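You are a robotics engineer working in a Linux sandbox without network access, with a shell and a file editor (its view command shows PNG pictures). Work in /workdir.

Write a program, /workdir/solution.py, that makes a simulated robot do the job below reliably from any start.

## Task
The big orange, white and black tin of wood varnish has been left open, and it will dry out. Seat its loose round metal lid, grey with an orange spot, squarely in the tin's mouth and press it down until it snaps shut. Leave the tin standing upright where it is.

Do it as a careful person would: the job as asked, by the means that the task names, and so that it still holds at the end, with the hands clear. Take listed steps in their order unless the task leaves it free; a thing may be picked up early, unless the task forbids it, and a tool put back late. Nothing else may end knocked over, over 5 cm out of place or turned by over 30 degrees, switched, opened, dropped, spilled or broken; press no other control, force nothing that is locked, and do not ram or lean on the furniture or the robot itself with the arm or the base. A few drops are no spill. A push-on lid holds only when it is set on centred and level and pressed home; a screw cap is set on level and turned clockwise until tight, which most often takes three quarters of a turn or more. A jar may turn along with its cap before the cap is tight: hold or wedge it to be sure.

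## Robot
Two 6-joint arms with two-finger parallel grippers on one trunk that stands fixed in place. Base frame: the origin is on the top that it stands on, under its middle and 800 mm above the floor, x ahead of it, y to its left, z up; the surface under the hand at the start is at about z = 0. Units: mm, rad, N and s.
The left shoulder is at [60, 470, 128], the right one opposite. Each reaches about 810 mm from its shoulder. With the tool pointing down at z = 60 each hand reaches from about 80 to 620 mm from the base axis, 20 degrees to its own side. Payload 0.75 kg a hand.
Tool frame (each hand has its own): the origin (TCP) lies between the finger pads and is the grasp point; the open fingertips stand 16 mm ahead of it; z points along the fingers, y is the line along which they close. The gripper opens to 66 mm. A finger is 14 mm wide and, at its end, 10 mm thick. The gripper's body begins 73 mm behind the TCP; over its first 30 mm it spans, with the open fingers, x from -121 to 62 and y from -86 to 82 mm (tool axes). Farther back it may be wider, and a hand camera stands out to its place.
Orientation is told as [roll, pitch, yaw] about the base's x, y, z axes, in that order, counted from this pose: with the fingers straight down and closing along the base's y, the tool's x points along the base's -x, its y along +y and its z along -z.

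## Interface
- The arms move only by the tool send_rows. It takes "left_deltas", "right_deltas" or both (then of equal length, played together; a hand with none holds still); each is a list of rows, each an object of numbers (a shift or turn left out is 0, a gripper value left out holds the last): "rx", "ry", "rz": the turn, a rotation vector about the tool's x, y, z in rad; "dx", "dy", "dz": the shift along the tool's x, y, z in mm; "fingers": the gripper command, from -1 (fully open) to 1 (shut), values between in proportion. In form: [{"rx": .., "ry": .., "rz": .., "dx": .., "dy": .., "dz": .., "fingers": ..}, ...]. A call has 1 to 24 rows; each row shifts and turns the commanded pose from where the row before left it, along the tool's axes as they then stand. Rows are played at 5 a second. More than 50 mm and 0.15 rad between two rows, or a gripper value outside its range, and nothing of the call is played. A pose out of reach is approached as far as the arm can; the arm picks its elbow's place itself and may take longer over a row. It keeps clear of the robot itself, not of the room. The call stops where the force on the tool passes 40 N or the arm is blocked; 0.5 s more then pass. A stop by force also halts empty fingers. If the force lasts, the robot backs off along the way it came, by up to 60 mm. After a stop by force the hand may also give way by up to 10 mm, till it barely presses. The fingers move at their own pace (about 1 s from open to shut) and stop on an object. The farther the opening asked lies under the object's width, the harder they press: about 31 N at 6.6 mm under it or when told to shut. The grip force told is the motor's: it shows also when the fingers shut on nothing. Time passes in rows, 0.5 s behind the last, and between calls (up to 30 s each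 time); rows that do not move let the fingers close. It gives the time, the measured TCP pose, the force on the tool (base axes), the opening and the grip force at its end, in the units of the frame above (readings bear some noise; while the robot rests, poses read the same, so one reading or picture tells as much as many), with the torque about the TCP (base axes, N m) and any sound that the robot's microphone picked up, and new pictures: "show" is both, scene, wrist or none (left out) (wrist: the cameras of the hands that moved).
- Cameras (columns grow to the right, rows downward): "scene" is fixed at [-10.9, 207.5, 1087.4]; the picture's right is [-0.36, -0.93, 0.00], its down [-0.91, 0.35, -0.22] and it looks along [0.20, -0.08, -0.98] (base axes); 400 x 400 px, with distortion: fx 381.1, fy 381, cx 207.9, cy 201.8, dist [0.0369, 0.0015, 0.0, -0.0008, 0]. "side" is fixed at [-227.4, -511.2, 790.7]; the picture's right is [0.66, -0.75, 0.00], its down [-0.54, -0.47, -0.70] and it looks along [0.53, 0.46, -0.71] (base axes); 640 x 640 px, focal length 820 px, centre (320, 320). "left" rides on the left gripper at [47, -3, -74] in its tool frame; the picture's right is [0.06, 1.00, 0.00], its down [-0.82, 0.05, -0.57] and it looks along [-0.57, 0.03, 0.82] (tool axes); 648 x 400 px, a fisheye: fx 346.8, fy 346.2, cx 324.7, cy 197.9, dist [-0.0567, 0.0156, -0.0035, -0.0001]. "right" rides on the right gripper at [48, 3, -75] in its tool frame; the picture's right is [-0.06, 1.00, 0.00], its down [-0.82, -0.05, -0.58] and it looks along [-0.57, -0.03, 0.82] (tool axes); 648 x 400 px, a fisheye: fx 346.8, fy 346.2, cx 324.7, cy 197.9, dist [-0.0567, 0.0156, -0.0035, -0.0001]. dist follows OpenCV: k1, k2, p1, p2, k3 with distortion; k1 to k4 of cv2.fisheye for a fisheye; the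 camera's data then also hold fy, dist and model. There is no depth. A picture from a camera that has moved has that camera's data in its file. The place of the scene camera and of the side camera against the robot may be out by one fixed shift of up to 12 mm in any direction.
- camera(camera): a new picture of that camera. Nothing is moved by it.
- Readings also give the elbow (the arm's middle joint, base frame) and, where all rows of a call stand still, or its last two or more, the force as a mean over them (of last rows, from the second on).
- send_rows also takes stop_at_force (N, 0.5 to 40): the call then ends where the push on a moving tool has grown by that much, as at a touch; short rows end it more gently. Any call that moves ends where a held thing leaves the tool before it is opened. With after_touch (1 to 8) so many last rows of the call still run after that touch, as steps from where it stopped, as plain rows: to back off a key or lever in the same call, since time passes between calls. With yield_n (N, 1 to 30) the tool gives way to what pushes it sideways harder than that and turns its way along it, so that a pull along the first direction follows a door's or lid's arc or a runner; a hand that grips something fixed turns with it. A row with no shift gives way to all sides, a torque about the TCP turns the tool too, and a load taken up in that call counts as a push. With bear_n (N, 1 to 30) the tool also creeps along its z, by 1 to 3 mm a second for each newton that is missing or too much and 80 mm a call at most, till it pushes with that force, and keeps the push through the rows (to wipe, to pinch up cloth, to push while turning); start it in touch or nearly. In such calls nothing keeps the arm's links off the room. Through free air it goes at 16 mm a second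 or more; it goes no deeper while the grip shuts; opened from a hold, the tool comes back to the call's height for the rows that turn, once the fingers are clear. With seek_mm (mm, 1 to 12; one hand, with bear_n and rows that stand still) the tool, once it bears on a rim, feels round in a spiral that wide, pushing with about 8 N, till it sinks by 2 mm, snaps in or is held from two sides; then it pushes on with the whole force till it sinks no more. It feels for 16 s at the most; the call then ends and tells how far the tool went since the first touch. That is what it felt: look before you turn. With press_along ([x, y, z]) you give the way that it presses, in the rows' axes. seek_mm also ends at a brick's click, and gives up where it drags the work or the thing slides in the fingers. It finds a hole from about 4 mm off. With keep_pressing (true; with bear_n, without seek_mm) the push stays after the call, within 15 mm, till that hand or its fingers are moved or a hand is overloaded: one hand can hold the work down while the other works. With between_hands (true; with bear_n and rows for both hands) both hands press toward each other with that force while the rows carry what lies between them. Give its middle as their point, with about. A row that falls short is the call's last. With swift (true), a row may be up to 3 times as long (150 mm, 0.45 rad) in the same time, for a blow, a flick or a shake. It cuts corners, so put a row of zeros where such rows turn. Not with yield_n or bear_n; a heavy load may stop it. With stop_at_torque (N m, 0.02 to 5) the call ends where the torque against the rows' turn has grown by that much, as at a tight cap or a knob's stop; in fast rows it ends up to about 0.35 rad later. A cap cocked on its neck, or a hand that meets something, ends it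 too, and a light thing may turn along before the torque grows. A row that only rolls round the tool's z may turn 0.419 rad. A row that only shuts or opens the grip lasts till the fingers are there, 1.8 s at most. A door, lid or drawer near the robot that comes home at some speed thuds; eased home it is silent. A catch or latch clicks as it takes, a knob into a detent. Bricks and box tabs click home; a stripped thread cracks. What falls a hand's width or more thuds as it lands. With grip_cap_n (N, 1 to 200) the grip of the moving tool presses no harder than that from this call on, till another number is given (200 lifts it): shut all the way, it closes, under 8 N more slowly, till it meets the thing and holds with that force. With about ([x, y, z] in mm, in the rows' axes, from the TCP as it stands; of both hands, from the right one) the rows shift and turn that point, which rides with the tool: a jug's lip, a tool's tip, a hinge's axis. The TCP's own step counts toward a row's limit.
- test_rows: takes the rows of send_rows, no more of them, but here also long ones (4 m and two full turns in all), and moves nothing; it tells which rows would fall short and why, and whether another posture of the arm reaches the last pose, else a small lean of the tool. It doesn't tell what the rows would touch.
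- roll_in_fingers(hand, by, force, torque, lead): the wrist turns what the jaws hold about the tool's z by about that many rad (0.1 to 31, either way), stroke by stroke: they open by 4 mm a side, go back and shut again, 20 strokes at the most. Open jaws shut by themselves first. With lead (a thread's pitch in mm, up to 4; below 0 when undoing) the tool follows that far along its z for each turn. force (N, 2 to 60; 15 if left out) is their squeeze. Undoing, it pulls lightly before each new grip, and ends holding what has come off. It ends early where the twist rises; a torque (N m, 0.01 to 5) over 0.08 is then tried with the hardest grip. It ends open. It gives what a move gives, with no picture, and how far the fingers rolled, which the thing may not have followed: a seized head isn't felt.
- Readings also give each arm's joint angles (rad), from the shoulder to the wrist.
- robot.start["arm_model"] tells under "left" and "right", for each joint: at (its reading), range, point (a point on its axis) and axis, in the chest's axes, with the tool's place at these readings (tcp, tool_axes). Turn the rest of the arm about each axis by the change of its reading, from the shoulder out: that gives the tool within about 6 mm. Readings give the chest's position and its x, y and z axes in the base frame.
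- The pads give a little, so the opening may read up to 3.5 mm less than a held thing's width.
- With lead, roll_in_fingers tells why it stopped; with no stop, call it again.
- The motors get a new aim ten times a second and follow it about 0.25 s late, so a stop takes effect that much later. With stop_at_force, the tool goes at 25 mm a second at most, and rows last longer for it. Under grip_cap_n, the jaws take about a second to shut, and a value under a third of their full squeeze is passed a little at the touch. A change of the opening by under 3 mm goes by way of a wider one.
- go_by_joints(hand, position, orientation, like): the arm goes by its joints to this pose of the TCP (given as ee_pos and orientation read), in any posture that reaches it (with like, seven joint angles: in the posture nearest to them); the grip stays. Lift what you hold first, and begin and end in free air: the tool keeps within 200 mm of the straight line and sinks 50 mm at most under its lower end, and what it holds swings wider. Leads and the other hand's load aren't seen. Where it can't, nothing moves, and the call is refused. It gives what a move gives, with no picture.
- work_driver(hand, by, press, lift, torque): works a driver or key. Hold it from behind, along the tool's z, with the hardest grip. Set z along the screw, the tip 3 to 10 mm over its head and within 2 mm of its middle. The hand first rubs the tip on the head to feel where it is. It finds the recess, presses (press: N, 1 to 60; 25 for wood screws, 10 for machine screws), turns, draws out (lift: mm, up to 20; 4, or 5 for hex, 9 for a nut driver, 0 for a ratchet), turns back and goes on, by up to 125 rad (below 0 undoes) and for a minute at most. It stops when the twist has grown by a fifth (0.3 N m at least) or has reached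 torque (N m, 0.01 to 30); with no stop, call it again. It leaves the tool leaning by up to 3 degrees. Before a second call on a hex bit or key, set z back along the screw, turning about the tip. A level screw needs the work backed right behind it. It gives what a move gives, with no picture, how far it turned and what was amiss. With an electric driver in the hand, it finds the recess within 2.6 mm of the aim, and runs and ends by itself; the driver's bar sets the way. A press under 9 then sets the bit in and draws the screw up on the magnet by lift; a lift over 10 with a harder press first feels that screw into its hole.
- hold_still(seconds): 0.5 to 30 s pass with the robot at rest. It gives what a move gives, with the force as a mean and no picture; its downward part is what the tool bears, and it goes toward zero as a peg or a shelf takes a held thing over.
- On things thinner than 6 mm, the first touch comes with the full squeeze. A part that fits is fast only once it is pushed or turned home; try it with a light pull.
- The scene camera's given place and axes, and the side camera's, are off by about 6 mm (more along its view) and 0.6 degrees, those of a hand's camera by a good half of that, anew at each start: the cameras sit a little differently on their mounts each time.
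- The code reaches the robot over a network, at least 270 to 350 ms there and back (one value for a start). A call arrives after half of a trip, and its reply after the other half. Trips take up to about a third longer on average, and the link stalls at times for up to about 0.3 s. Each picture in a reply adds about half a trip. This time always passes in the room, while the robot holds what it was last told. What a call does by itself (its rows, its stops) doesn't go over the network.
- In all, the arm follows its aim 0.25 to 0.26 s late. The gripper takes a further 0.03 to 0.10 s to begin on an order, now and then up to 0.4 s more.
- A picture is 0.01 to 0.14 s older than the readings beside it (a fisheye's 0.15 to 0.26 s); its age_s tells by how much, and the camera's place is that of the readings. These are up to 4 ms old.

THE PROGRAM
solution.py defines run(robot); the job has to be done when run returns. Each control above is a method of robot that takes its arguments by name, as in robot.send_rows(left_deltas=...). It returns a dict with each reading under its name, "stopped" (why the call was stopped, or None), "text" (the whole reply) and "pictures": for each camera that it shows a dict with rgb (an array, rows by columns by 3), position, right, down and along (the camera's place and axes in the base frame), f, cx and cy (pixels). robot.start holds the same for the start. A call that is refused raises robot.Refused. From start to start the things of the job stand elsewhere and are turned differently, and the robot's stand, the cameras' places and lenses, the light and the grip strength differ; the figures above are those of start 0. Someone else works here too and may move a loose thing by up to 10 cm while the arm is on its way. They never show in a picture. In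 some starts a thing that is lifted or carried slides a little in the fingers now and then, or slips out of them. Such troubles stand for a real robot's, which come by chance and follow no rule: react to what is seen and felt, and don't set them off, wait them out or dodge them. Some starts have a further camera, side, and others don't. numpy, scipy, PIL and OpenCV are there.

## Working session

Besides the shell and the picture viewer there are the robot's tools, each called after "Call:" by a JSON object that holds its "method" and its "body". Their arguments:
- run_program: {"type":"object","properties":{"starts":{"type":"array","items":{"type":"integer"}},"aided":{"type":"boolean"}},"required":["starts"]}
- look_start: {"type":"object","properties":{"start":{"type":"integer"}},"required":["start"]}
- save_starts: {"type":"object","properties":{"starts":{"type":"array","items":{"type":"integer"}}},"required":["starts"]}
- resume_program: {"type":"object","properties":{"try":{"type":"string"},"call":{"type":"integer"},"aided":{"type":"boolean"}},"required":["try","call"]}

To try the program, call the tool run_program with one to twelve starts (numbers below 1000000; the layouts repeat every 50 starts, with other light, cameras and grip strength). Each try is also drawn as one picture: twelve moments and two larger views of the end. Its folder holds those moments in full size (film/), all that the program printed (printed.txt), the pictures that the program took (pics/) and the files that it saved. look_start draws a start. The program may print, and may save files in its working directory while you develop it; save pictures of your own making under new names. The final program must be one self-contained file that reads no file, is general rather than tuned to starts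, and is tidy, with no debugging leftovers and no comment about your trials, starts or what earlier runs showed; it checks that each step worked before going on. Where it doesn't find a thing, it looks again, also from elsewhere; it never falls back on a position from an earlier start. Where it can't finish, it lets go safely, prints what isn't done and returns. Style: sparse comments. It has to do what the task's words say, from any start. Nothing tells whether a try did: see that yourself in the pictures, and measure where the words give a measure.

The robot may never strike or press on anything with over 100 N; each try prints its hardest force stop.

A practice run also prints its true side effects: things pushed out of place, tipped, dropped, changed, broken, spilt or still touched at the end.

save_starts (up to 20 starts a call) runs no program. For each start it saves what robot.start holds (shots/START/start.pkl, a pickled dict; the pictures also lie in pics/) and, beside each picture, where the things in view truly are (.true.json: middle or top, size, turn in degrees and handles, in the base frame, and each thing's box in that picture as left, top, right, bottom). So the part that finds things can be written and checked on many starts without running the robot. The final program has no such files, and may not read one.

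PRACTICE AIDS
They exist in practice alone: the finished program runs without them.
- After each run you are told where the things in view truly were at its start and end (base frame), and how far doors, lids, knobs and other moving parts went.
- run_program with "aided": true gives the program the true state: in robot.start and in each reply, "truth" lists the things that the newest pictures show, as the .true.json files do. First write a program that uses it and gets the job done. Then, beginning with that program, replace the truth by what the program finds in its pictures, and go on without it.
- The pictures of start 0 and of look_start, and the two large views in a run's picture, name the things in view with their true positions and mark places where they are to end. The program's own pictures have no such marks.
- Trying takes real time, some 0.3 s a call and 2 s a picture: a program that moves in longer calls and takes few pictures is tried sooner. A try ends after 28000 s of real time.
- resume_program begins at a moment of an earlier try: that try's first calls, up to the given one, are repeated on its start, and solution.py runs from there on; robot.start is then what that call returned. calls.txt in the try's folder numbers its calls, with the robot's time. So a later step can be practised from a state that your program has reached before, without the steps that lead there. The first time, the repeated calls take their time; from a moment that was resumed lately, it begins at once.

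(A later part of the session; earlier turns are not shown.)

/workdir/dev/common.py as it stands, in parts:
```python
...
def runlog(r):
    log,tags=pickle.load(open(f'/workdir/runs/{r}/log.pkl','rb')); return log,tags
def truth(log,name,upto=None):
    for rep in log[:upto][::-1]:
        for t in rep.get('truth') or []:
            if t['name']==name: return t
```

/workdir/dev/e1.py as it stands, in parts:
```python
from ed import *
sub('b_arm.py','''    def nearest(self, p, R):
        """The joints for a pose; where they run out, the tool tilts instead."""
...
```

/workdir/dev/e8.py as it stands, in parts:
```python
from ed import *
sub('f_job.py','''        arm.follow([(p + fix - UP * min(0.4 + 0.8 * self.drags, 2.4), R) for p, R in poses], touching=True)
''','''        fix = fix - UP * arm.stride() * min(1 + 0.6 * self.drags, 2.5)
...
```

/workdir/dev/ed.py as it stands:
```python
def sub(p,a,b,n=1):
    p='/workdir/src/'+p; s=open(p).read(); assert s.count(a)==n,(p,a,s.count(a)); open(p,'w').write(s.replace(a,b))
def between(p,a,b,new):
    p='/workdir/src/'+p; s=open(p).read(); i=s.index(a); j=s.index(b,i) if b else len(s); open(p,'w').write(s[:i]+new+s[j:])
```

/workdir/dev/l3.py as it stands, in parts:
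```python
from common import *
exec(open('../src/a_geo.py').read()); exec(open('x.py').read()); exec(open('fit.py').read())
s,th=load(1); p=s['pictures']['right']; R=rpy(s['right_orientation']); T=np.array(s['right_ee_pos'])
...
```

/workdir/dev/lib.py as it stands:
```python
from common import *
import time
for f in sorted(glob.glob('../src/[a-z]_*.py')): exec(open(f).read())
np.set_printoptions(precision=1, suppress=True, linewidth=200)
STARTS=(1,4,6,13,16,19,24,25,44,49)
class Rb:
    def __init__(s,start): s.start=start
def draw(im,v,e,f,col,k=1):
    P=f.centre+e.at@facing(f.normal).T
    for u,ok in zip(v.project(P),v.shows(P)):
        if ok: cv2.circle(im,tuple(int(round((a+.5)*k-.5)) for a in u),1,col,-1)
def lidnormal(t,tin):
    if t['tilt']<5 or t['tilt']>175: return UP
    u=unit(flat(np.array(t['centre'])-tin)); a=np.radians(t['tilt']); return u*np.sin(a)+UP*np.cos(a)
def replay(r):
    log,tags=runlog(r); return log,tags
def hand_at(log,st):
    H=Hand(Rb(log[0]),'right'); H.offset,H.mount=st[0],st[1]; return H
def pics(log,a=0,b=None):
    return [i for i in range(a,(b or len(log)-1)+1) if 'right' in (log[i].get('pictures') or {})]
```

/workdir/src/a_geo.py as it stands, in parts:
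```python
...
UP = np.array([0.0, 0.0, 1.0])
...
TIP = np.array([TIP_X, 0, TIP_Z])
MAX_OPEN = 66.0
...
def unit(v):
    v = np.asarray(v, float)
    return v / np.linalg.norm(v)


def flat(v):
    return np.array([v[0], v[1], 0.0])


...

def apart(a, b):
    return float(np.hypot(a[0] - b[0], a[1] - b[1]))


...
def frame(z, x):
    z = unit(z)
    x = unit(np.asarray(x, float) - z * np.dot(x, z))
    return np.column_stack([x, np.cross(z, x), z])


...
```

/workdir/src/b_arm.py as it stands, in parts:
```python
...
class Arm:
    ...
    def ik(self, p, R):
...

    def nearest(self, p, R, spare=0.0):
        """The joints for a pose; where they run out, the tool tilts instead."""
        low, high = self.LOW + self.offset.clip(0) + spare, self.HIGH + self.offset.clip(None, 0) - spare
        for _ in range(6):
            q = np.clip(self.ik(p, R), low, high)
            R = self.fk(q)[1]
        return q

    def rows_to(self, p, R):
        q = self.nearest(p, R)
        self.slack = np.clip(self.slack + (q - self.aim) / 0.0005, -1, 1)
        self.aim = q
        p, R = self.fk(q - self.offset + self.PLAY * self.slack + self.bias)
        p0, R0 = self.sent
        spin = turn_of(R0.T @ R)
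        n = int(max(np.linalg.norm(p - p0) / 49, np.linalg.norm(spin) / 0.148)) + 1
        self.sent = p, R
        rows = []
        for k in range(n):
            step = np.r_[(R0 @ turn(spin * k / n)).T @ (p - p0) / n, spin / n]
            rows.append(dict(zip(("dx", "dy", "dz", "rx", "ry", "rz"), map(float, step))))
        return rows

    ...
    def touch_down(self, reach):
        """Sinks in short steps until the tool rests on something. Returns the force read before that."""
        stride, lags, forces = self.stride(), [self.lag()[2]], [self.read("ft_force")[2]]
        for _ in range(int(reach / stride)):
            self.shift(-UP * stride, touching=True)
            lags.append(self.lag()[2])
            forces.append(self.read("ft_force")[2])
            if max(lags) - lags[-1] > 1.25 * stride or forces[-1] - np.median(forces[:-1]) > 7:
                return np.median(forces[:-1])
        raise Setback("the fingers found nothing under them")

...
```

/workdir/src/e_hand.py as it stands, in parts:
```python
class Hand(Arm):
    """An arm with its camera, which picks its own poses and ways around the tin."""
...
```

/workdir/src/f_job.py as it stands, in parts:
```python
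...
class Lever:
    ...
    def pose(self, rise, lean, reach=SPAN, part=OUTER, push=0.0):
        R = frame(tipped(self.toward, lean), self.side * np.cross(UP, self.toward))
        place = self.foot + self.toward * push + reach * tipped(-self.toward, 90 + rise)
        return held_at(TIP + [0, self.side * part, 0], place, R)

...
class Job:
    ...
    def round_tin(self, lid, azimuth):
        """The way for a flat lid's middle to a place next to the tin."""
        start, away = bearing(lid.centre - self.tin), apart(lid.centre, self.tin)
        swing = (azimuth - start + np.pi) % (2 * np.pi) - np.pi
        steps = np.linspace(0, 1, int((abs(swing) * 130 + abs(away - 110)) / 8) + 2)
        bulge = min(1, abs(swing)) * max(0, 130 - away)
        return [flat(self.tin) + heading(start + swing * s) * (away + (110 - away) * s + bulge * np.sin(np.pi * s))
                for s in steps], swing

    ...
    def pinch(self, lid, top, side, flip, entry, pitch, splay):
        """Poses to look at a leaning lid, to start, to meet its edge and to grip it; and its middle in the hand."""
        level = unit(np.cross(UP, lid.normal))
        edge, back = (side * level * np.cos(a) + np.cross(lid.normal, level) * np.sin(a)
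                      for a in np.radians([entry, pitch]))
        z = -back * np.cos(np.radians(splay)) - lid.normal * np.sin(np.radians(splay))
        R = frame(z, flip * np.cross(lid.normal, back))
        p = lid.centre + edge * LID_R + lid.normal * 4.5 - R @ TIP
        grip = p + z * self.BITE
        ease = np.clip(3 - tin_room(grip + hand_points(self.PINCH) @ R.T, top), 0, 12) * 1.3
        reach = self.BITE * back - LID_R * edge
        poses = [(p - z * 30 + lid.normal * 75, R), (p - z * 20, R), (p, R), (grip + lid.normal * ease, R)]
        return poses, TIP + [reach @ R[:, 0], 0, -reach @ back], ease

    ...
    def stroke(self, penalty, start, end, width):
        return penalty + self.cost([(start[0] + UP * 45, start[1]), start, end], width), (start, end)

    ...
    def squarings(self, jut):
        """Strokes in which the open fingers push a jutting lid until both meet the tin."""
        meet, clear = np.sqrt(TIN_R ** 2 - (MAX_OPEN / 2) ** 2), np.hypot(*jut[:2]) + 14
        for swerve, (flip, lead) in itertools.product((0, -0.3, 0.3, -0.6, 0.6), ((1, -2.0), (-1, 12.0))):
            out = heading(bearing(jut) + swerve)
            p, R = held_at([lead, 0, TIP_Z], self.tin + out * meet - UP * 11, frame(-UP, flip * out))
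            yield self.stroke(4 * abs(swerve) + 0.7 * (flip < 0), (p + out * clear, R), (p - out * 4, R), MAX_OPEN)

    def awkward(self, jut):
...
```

```bash
cd /workdir/dev; cat > cs.py <<'EOF'
from lib import *
import sys
for r in sorted(sum([glob.glob('../runs/%s*'%a) for a in sys.argv[1:]],[])):
    r=r.split('/')[-1]
    try: log,tags=runlog(r)
    except Exception: continue
    for t in tags:
        if t[0]!='centre' or t[2]-t[1]<3: continue
        mv=lambda s: np.ptp([log[i][s+'_ee_pos'] for i in range(t[1],t[2]+1) if s+'_ee_pos' in log[i]],axis=0).sum()
        S=max(('left','right'),key=mv); H=Hand(Rb(log[0]),S); H.offset=t[3][0]
        i=[k for k in range(t[1],t[2]+1) if S in (log[k].get('pictures') or {})][-1]+3
        L0,T0=(np.array(truth(log,n,t[1])['centre']) for n in('lid','wood varnish tin')); u=unit(flat(T0-L0))
        L1,T1=(np.array(truth(log,n,t[2]+3)['centre']) for n in('lid','wood varnish tin'))
        L2,T2=(np.array(truth(log,n)['centre']) for n in('lid','wood varnish tin'))
        (p0,R0),(p,R)=H.pose(log[i-1]),H.pose(log[i]); snap=[k-i for k in range(t[1],t[2]+1) if log[k].get('heard')]
        print(r[:3],r[9:],S[0],'SNAP' if snap else '    ','x.u %+.1f'%(R[:,0]@u),'z %.1f dz %+.1f'%((p+R@TIP)[2],(p+R@TIP-p0-R0@TIP)[2]),'off0 %2.0f'%apart(L0,T0),'after %.1f end %.1f'%(apart(L1,T1),apart(L2,T2)),'tin %2.0f'%apart(T0,T1),'Fz %+.0f'%(log[i][S+'_ft_force'][2]))
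EOF
python3 cs.py 027 028 029 030 | sort -k4,4 -k5,6
```

```text
027 130 l      x.u +1.0 z 111.5 dz +9.9 off0 32 after 2.0 end 0.0 tin  0 Fz +3
029 132 l      x.u +1.0 z 108.2 dz +6.6 off0 33 after 2.2 end 0.0 tin  0 Fz +3
029 133 l      x.u +1.0 z 106.7 dz +2.6 off0 34 after 1.4 end 0.0 tin  1 Fz +2
027 100 r      x.u -1.0 z 104.2 dz +0.2 off0 34 after 0.0 end 0.0 tin  5 Fz -0
027 102 r      x.u -1.0 z 107.0 dz +1.0 off0 25 after 1.0 end 0.0 tin  8 Fz -2
027 113 r      x.u -1.0 z 105.2 dz +1.5 off0 29 after 1.4 end 0.0 tin  8 Fz -2
027 115 r      x.u -1.0 z 106.3 dz +3.2 off0 35 after 1.0 end 0.0 tin  9 Fz -2
027 119 r      x.u -1.0 z 104.5 dz +1.1 off0 17 after 1.4 end 0.0 tin 10 Fz -1
027 143 r      x.u -1.0 z 104.2 dz +0.2 off0 34 after 1.0 end 0.0 tin  8 Fz -3
028 103 r      x.u -1.0 z 106.8 dz -1.1 off0 33 after 0.0 end 0.0 tin  6 Fz -2
028 116 r      x.u -1.0 z 105.0 dz +0.1 off0 27 after 1.0 end 0.0 tin  8 Fz -2
028 117 r      x.u -1.0 z 104.3 dz -1.8 off0 35 after 1.0 end 0.0 tin  6 Fz -2
028 120 r      x.u -1.0 z 105.7 dz +1.4 off0 32 after 1.4 end 0.0 tin  6 Fz -2
028 121 r      x.u -1.0 z 106.5 dz +2.4 off0 27 after 1.0 end 0.0 tin  8 Fz -1
028 123 r      x.u -1.0 z 106.4 dz +0.6 off0 31 after 0.0 end 0.0 tin  6 Fz +1
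028 126 r      x.u -1.0 z 109.0 dz +3.9 off0 30 after 0.0 end 0.0 tin  9 Fz -5
028 127 r      x.u -1.0 z 106.7 dz +1.3 off0 27 after 1.0 end 0.0 tin  7 Fz -3
028 128 r      x.u -1.0 z 104.9 dz -0.8 off0 31 after 1.0 end 0.0 tin  8 Fz -1
028 139 r      x.u -1.0 z 106.9 dz +2.1 off0 32 after 1.0 end 0.0 tin  9 Fz +2
029 109 r      x.u -1.0 z 107.1 dz +1.5 off0 26 after 1.4 end 0.0 tin  6 Fz -2
029 142 r      x.u -1.0 z 105.2 dz +0.5 off0 30 after 1.0 end 0.0 tin  8 Fz -2
029 147 r      x.u -1.0 z 106.8 dz +1.4 off0 34 after 1.0 end 0.0 tin  8 Fz -4
029 148 r      x.u -1.0 z 102.8 dz -3.5 off0 34 after 1.0 end 0.0 tin  4 Fz -4
029 149 r      x.u -1.0 z 108.1 dz +0.5 off0 45 after 1.4 end 0.0 tin  9 Fz +2
030 111 r      x.u -1.0 z 107.8 dz +1.4 off0 39 after 0.0 end 0.0 tin  6 Fz -2
030 141 r      x.u -1.0 z 106.5 dz +3.1 off0 25 after 0.0 end 0.0 tin  9 Fz -1
030 145 r      x.u -1.0 z 106.3 dz +0.8 off0 32 after 0.0 end 0.0 tin  6 Fz -0
030 159 r      x.u -1.0 z 107.6 dz +1.4 off0 34 after 0.0 end 0.0 tin  6 Fz -1
030 181 r      x.u -1.0 z 103.2 dz +0.6 off0 32 after 1.0 end 0.0 tin  8 Fz -1
030 187 r      x.u -1.0 z 104.4 dz -0.0 off0 30 after 1.0 end 0.0 tin  4 Fz -2
027 101 r SNAP x.u -1.0 z 108.2 dz +3.6 off0 30 after 1.4 end 2.2 tin  5 Fz -2
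027 106 r SNAP x.u -1.0 z 105.4 dz -1.0 off0 50 after 1.4 end 1.0 tin  4 Fz -3
027 110 r SNAP x.u -1.0 z 106.2 dz -0.7 off0 34 after 1.0 end 1.0 tin  5 Fz -2
029 111 r SNAP x.u -1.0 z 108.3 dz +0.3 off0 30 after 2.0 end 1.4 tin  5 Fz -3
029 134 r SNAP x.u -1.0 z 105.0 dz +2.0 off0 35 after 1.0 end 1.0 tin  8 Fz -2
029 138 r SNAP x.u -1.0 z 105.5 dz +1.2 off0 25 after 2.2 end 2.8 tin  9 Fz -1
029 140 r SNAP x.u -1.0 z 105.0 dz -0.2 off0 16 after 1.4 end 1.4 tin  7 Fz -2
030 146 r SNAP x.u -1.0 z 106.5 dz -0.0 off0 36 after 1.0 end 2.0 tin  9 Fz -3
030 148 r SNAP x.u -1.0 z 105.0 dz -1.8 off0 30 after 1.4 end 1.0 tin  6 Fz -3
030 154 r SNAP x.u -1.0 z 103.7 dz -0.6 off0 21 after 1.4 end 2.2 tin  7 Fz -0
030 161 r SNAP x.u -1.0 z 106.0 dz +1.3 off0 38 after 1.0 end 1.4 tin  8 Fz -2
```

```bash
cd /workdir/dev; cat > e9.py <<'EOF'
from ed import *
sub('b_arm.py','def nearest(self, p, R, spare=0.0):','def nearest(self, p, R, spare=0.0, like=0.0):')
sub('b_arm.py','q = np.clip(self.ik(p, R), low, high)','q = np.clip(like + wrapped(self.ik(p, R) - like), low, high)')
sub('b_arm.py','''        q = self.nearest(p, R)
        self.slack''','''        q = self.nearest(p, R, like=self.aim)
        self.slack''')
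sub('b_arm.py','''            if max(lags) - lags[-1] > 1.25 * stride or forces[-1] - np.median(forces[:-1]) > 7:
                return np.median(forces[:-1])
''','''            unloaded, held_up = np.median(forces[:-1]), max(lags) - lags[-1] > 1.25 * stride
            if forces[-1] - unloaded > (3 if held_up else 7):
                return unloaded
''')
sub('a_geo.py','''def apart(a, b):''','''def wrapped(angle):
    return (angle + np.pi) % (2 * np.pi) - np.pi


def apart(a, b):''')
F='f_job.py'
sub(F,'swing = (azimuth - start + np.pi) % (2 * np.pi) - np.pi','swing = wrapped(azimuth - start)')
sub(F,'lid.normal * 4.5','lid.normal * 3')
sub(F,'''self.tin + out * meet - UP * 11, frame(-UP, flip * out))
            yield self.stroke(4 * abs(swerve) + 0.7 * (flip < 0), (p + out * clear, R), (p - out * 4, R), MAX_OPEN)''',
'''self.tin + out * meet - UP * 11, frame(-UP, flip * out))
            start, end = p + (out - UP / 6) * clear, p - (out - UP / 6) * 4  # rising, so as not to press the lid yet
            yield self.stroke(4 * abs(swerve) + 0.7 * (flip < 0), (start, R), (end, R), MAX_OPEN)''')
EOF
python3 e9.py; ./b.sh spy.py; ls; cat ly.py | head -30
```

```text
b.sh
back.pkl
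base.py
bite.py
cal.pkl
cl.py
common.py
cs.py
e1.py
e10.py
e11.py
e12.py
e13.py
e2.py
e3.py
e4.py
e5.py
e6.py
e7.py
e8.py
e9.py
ed.py
fit.py
fits.pkl
kin.py
l1.py
l10.py
l11.py
l12.py
l13.py
l14.py
l15.py
l16.py
l17.py
l2.py
l3.py
l4.py
l5.py
l6.py
l7.py
l8.py
l9.py
lb.py
lb2.py
lb3.py
lc.py
lib.py
ly.py
mk.sh
p.py
p1.py
p2.py
p3.py
p4.py
p5.py
p6.py
p7.py
plan0.py
pr.py
s1.py
scene0.png
scene1.png
sh.py
side0.png
side1.png
spy.py
survey.py
sv.py
t1.py
t2.py
t3.py
t4.py
t5.py
t6.py
t7.py
t8.py
tb.py
tr.py
v.png
v1.png
x.py
x1.py
x2.py
from lib import *
import sys
ims=[]
for r in sys.argv[1:]:
    log,tags=runlog(r)
    for t in [t for t in tags if t[0]=='lay']:
        H=hand_at(log,t[3]); P=pics(log,t[1],t[2])
        if not P: continue
        i=P[0]; v=H.view(log[i]); p,R=H.pose(log[i])
        load=TIP+[0,0,30]+ring(LID_R,0,ANY).at[:,[0,2,1]]
        v=v.without(p+load@R.T,6)
        f=find_tin(v,t[3][2],60,12,.04,False)[0]
        T=np.array(truth(log,'wood varnish tin',i+1)['centre']); L=np.array(truth(log,'lid',i+1)['centre'])
        im=cv2.resize(log[i]['pictures']['right']['rgb'],None,fx=1.5,fy=1.5,interpolation=cv2.INTER_CUBIC); im[cv2.resize(v.open,None,fx=1.5,fy=1.5)<.5]//=2
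        if f:
            draw(im,v,f.edges,f,(0,255,0),1.5)
            mid=p+R@(TIP+[0,0,30]); u=unit(flat(R[:,2])); M=np.array([u,np.cross(UP,u),UP])
            print(r,i,'tin',f.centre,'true',T,'score %.2f'%f.score,'lid-tin mine',M@(mid-f.centre),'true',M@(L-T-[0,0,58]),np.degrees(f.normal))
        ims.append(label(im,f'{r} {i}'))
sheet(ims,2,'v.png')
```

```bash
cd /workdir; wc -l src/* ; cat dev/b.sh; ls dev; ls runs | tail -15
```

```text
   78 src/a_geo.py
  185 src/b_arm.py
  154 src/c_see.py
  139 src/d_find.py
  118 src/e_hand.py
  537 src/f_job.py
 1211 total
#!/bin/bash
# b.sh [extra dev files]: builds solution.py from src/ plus dev extras
cd /workdir/dev; cat ../src/[a-z]_*.py "$@" > /workdir/solution.py; python3 -m py_compile /workdir/solution.py
b.sh
back.pkl
base.py
bite.py
cal.pkl
cl.py
common.py
cs.py
e1.py
e10.py
e11.py
e12.py
e13.py
e2.py
e3.py
e4.py
e5.py
e6.py
e7.py
e8.py
e9.py
ed.py
fit.py
fits.pkl
kin.py
l1.py
l10.py
l11.py
l12.py
l13.py
l14.py
l15.py
l16.py
l17.py
l2.py
l3.py
l4.py
l5.py
l6.py
l7.py
l8.py
l9.py
lb.py
lb2.py
lb3.py
lc.py
lib.py
ly.py
mk.sh
p.py
p1.py
p2.py
p3.py
p4.py
p5.py
p6.py
p7.py
plan0.py
pr.py
s1.py
scene0.png
scene1.png
sh.py
side0.png
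side1.png
spy.py
survey.py
sv.py
t1.py
t2.py
t3.py
t4.py
t5.py
t6.py
t7.py
t8.py
tb.py
tr.py
v.png
v1.png
x.py
x1.py
x2.py
029_start142
029_start145
029_start147
029_start148
029_start149
030_start111
030_start141
030_start145
030_start146
030_start148
030_start154
030_start159
030_start161
030_start181
030_start187
```

```bash
cd /workdir; cat src/a_geo.py src/b_arm.py
```

```text
import copy
import itertools
from collections import namedtuple

import cv2
import numpy as np
from scipy.optimize import least_squares
from scipy.spatial.transform import Rotation

UP = np.array([0.0, 0.0, 1.0])
TIN_R, TIN_H = 53.0, 117.0
LID_R, LID_T = 52.0, 4.0
SPOT_R, EDGE_R, FACE_Z = 16.3, 49.9, 3.0
MOUTH_R, RIM_R, BODY_R, FOOT_R = 45.7, 53.2, 51.9, 52.0
BAND_Z = -3.8
TIP_X, TIP_Z, TIP_T = 3.5, 17.0, 8.3
TIP = np.array([TIP_X, 0, TIP_Z])
MAX_OPEN = 66.0
POST_R, POST_SLANT = 55.0, 0.33  # the camera post between the arms leans back
SAFE_Z = 160.0


class Setback(Exception):
    """A step did not go as planned; the job goes on from a fresh look."""


def unit(v):
    v = np.asarray(v, float)
    return v / np.linalg.norm(v)


def flat(v):
    return np.array([v[0], v[1], 0.0])


def heading(angle):
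    return np.array([np.cos(angle), np.sin(angle), 0.0])


def bearing(v):
    return np.arctan2(v[1], v[0])


def wrapped(angle):
    return (angle + np.pi) % (2 * np.pi) - np.pi


def apart(a, b):
    return float(np.hypot(a[0] - b[0], a[1] - b[1]))


def turn(vector):
    return Rotation.from_rotvec(vector).as_matrix()


def turn_of(R):
    return Rotation.from_matrix(R).as_rotvec()


def frame(z, x):
    z = unit(z)
    x = unit(np.asarray(x, float) - z * np.dot(x, z))
    return np.column_stack([x, np.cross(z, x), z])


def facing(normal):
    """The smallest turn that takes the vertical to a normal."""
    x, y, z = normal
    k = 1 / (1 + z)
    return np.array([[1 - k * x * x, -k * x * y, x], [-k * x * y, 1 - k * y * y, y], [-x, -y, z]])


def tipped(direction, degrees):
    """Straight down, swung toward a level direction."""
    a = np.radians(degrees)
    return direction * np.sin(a) - UP * np.cos(a)


def block(xs, ys, zs):
    axes = [np.linspace(a, b, int((b - a) / 25) + 2) for a, b in (xs, ys, zs)]
    return np.stack(np.meshgrid(*axes), -1).reshape(-1, 3)


HAND_BODY = np.vstack([
    block((-38, 38), (-86, 86), (-100, -73)),
    block((35, 62), (-14, 14), (-90, -62)),
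    block((-121, -40), (-25, 25), (-140, -85)),
    block((-35, 35), (-35, 35), (-260, -100)),
])


def hand_points(width):
    fingers = [(x, side * y, TIP_Z - d)
               for d in (0, 8, 16, 28, 42, 57, 75) for side in (-1, 1)
               for x in (-2 - 0.17 * d, TIP_X, 9 + 0.33 * d)
               for y in (width / 2, width / 2 + TIP_T + 0.47 * min(d, 57))]
    return np.vstack([fingers, HAND_BODY])


class Arm:
    """One arm: its kinematics, and moves that allow for the lag of its joints."""

    PLAY = np.array([3.5, 17.5, 9.0, 4.0, 5.0, 4.5]) / 1000
    LOW = np.array([-2.9, -1.55, -1.2, -2.98, 0.15, -2.98])
    HIGH = np.array([2.9, 1.35, 1.25, 2.98, 2.16, 2.98])
    FLANGE = np.array([[0.0, 0, 1], [0, 1, 0], [-1, 0, 0]])

    def __init__(self, robot, side):
        self.robot, self.side, self.reply = robot, side, robot.start
        model = robot.start["arm_model"][side]
        joints = np.array(model["point"])
        self.shoulder = joints[1] + robot.start["chest position"]
        self.upper = np.linalg.norm(joints[3] - joints[1])
        self.fore = np.linalg.norm(joints[5] - joints[3])
        self.hand = np.linalg.norm(model["tcp"] - joints[5])
        self.offset = np.zeros(6)  # the true joint angles less those read
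        self.bias = np.zeros(6)
        self.width = MAX_OPEN
        self.heard = ""
        self.anchor()

    def anchor(self):
        self.sent = self.told(self.reply)
        self.aim = self.joints()
        self.slack = np.zeros(6)

    def read(self, name):
        return self.reply[f"{self.side}_{name}"]

    def told(self, reply):
        R = Rotation.from_euler("xyz", reply[f"{self.side}_orientation"]).as_matrix()
        return np.array(reply[f"{self.side}_ee_pos"], float), R @ np.diag([-1.0, 1, -1])

    def joints(self, reply=None):
        return self.ik(*self.told(reply or self.reply)) + self.offset

    def pose(self, reply=None):
        return self.fk(self.joints(reply))

    def goal(self):
        return self.fk(self.aim)

    def links(self, q):
        swing = turn([0, 0, q[0]])
        elbow = self.shoulder + swing @ turn([0, q[1], 0])[:, 2] * self.upper
        fore = swing @ turn([0, q[1] + q[2], 0])
        R = fore @ Rotation.from_euler("XYX", q[3:]).as_matrix() @ self.FLANGE
        return elbow, elbow + fore[:, 0] * self.fore, R

    def fk(self, q):
        _, wrist, R = self.links(q)
        return wrist + R[:, 2] * self.hand, R

    def ik(self, p, R):
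        a, b = self.upper, self.fore
        w = p - R[:, 2] * self.hand - self.shoulder
        d = np.clip(np.linalg.norm(w), 20, a + b - 0.01)
        q0 = bearing(w)
        q1 = np.arctan2(np.hypot(w[0], w[1]), w[2]) - np.arccos((a * a + d * d - b * b) / (2 * a * d))
        q2 = np.arcsin((a * a + b * b - d * d) / (2 * a * b))
        G = (turn([0, 0, q0]) @ turn([0, q1 + q2, 0])).T @ R @ self.FLANGE.T
        bend = np.arccos(np.clip(G[0, 0], -1, 1))
        return np.array([q0, q1, q2, np.arctan2(G[1, 0], -G[2, 0]), bend, np.arctan2(G[0, 1], G[0, 2])])

    def margin(self, q):
        both = np.array([q, q - self.offset])
        return min((both - self.LOW).min(), (self.HIGH - both).min())

    def nearest(self, p, R, spare=0.0, like=0.0):
        """The joints for a pose; where they run out, the tool tilts instead."""
        low, high = self.LOW + self.offset.clip(0) + spare, self.HIGH + self.offset.clip(None, 0) - spare
        for _ in range(6):
            q = np.clip(like + wrapped(self.ik(p, R) - like), low, high)
            R = self.fk(q)[1]
        return q

    def rows_to(self, p, R):
        q = self.nearest(p, R, like=self.aim)
        self.slack = np.clip(self.slack + (q - self.aim) / 0.0005, -1, 1)
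        self.aim = q
        p, R = self.fk(q - self.offset + self.PLAY * self.slack + self.bias)
        p0, R0 = self.sent
        spin = turn_of(R0.T @ R)
        n = int(max(np.linalg.norm(p - p0) / 49, np.linalg.norm(spin) / 0.148)) + 1
        self.sent = p, R
        rows = []
        for k in range(n):
            step = np.r_[(R0 @ turn(spin * k / n)).T @ (p - p0) / n, spin / n]
            rows.append(dict(zip(("dx", "dy", "dz", "rx", "ry", "rz"), map(float, step))))
        return rows

    def follow(self, poses, width=None, wait=0, touching=False, show=None, **options):
        """Plays poses, one a row. Moves in free air teach the bias of the joints."""
        rows = [row for p, R in poses for row in self.rows_to(p, R)]
        rows += [{"dx": 0.0} for _ in range(wait)]
        if width is not None:
            self.width = width
            rows[0]["fingers"] = float(1 - 2 * width / MAX_OPEN)
        while rows:
            part, rows = rows[:24], rows[24:]
            if show and not rows:
                options["show"] = show
            try:
                self.reply = self.robot.send_rows(**{f"{self.side}_deltas": part}, **options)
            except self.robot.Refused as refusal:
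                self.anchor()
                raise Setback(f"a move was refused: {refusal}")
            self.heard += str(self.reply.get("heard") or "")
            if self.reply["stopped"] or "out of reach" in self.reply["text"]:
                self.anchor()
                raise Setback(f"the arm was stopped: {self.reply['stopped'] or 'out of reach'}")
        if poses and not touching:
            self.bias = np.clip(self.bias + 0.7 * (self.aim - self.joints()), -0.03, 0.03)

    def line(self, p, R=None, step=30.0, start=None):
        p0, R0 = start or self.goal()
        spin = turn_of(R0.T @ (R0 if R is None else R))
        n = int(max(np.linalg.norm(p - p0) / step, np.linalg.norm(spin) / min(0.12, step / 100))) + 1
        return [(p0 + (p - p0) * k / n, R0 @ turn(spin * k / n)) for k in range(1, n + 1)]

    def move(self, p, R=None, step=30.0, **options):
        self.follow(self.line(np.asarray(p, float), R, step), **options)

    def shift(self, by, step=30.0, **options):
        self.move(self.goal()[0] + by, None, step, **options)

    def grip(self, width, **options):
        rows = int(abs(width - self.read("opening")) / 13) + 3
        self.follow([], width=width, wait=rows, **options)

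    def lag(self):
        return self.goal()[0] - self.pose()[0]

    def stride(self):
        """A step down that adds a few newtons to a touch, by how much the arm gives in this posture."""
        elbow, wrist, _ = self.links(self.aim)
        levers = [apart(self.goal()[0], joint) for joint in (self.shoulder, elbow, wrist)]
        return float(np.clip(np.square(levers) @ (2.8 / np.array([265e3, 227e3, 37e3])), 1.0, 2.1))

    def touch_down(self, reach):
        """Sinks in short steps until the tool rests on something. Returns the force read before that."""
        stride, lags, forces = self.stride(), [self.lag()[2]], [self.read("ft_force")[2]]
        for _ in range(int(reach / stride)):
            self.shift(-UP * stride, touching=True)
            lags.append(self.lag()[2])
            forces.append(self.read("ft_force")[2])
            unloaded, held_up = np.median(forces[:-1]), max(lags) - lags[-1] > 1.25 * stride
            if forces[-1] - unloaded > (3 if held_up else 7):
                return unloaded
        raise Setback("the fingers found nothing under them")

    def bear_down(self, force):
        """Sinks on in short steps until the force reads that high."""
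        for _ in range(16):
            if self.read("ft_force")[2] > force:
                return
            self.shift(-UP * 0.7 * self.stride(), touching=True)

    def relax(self):
        """Makes the place that the tool has come to its goal."""
        self.aim = self.ik(self.pose()[0], self.goal()[1])
```

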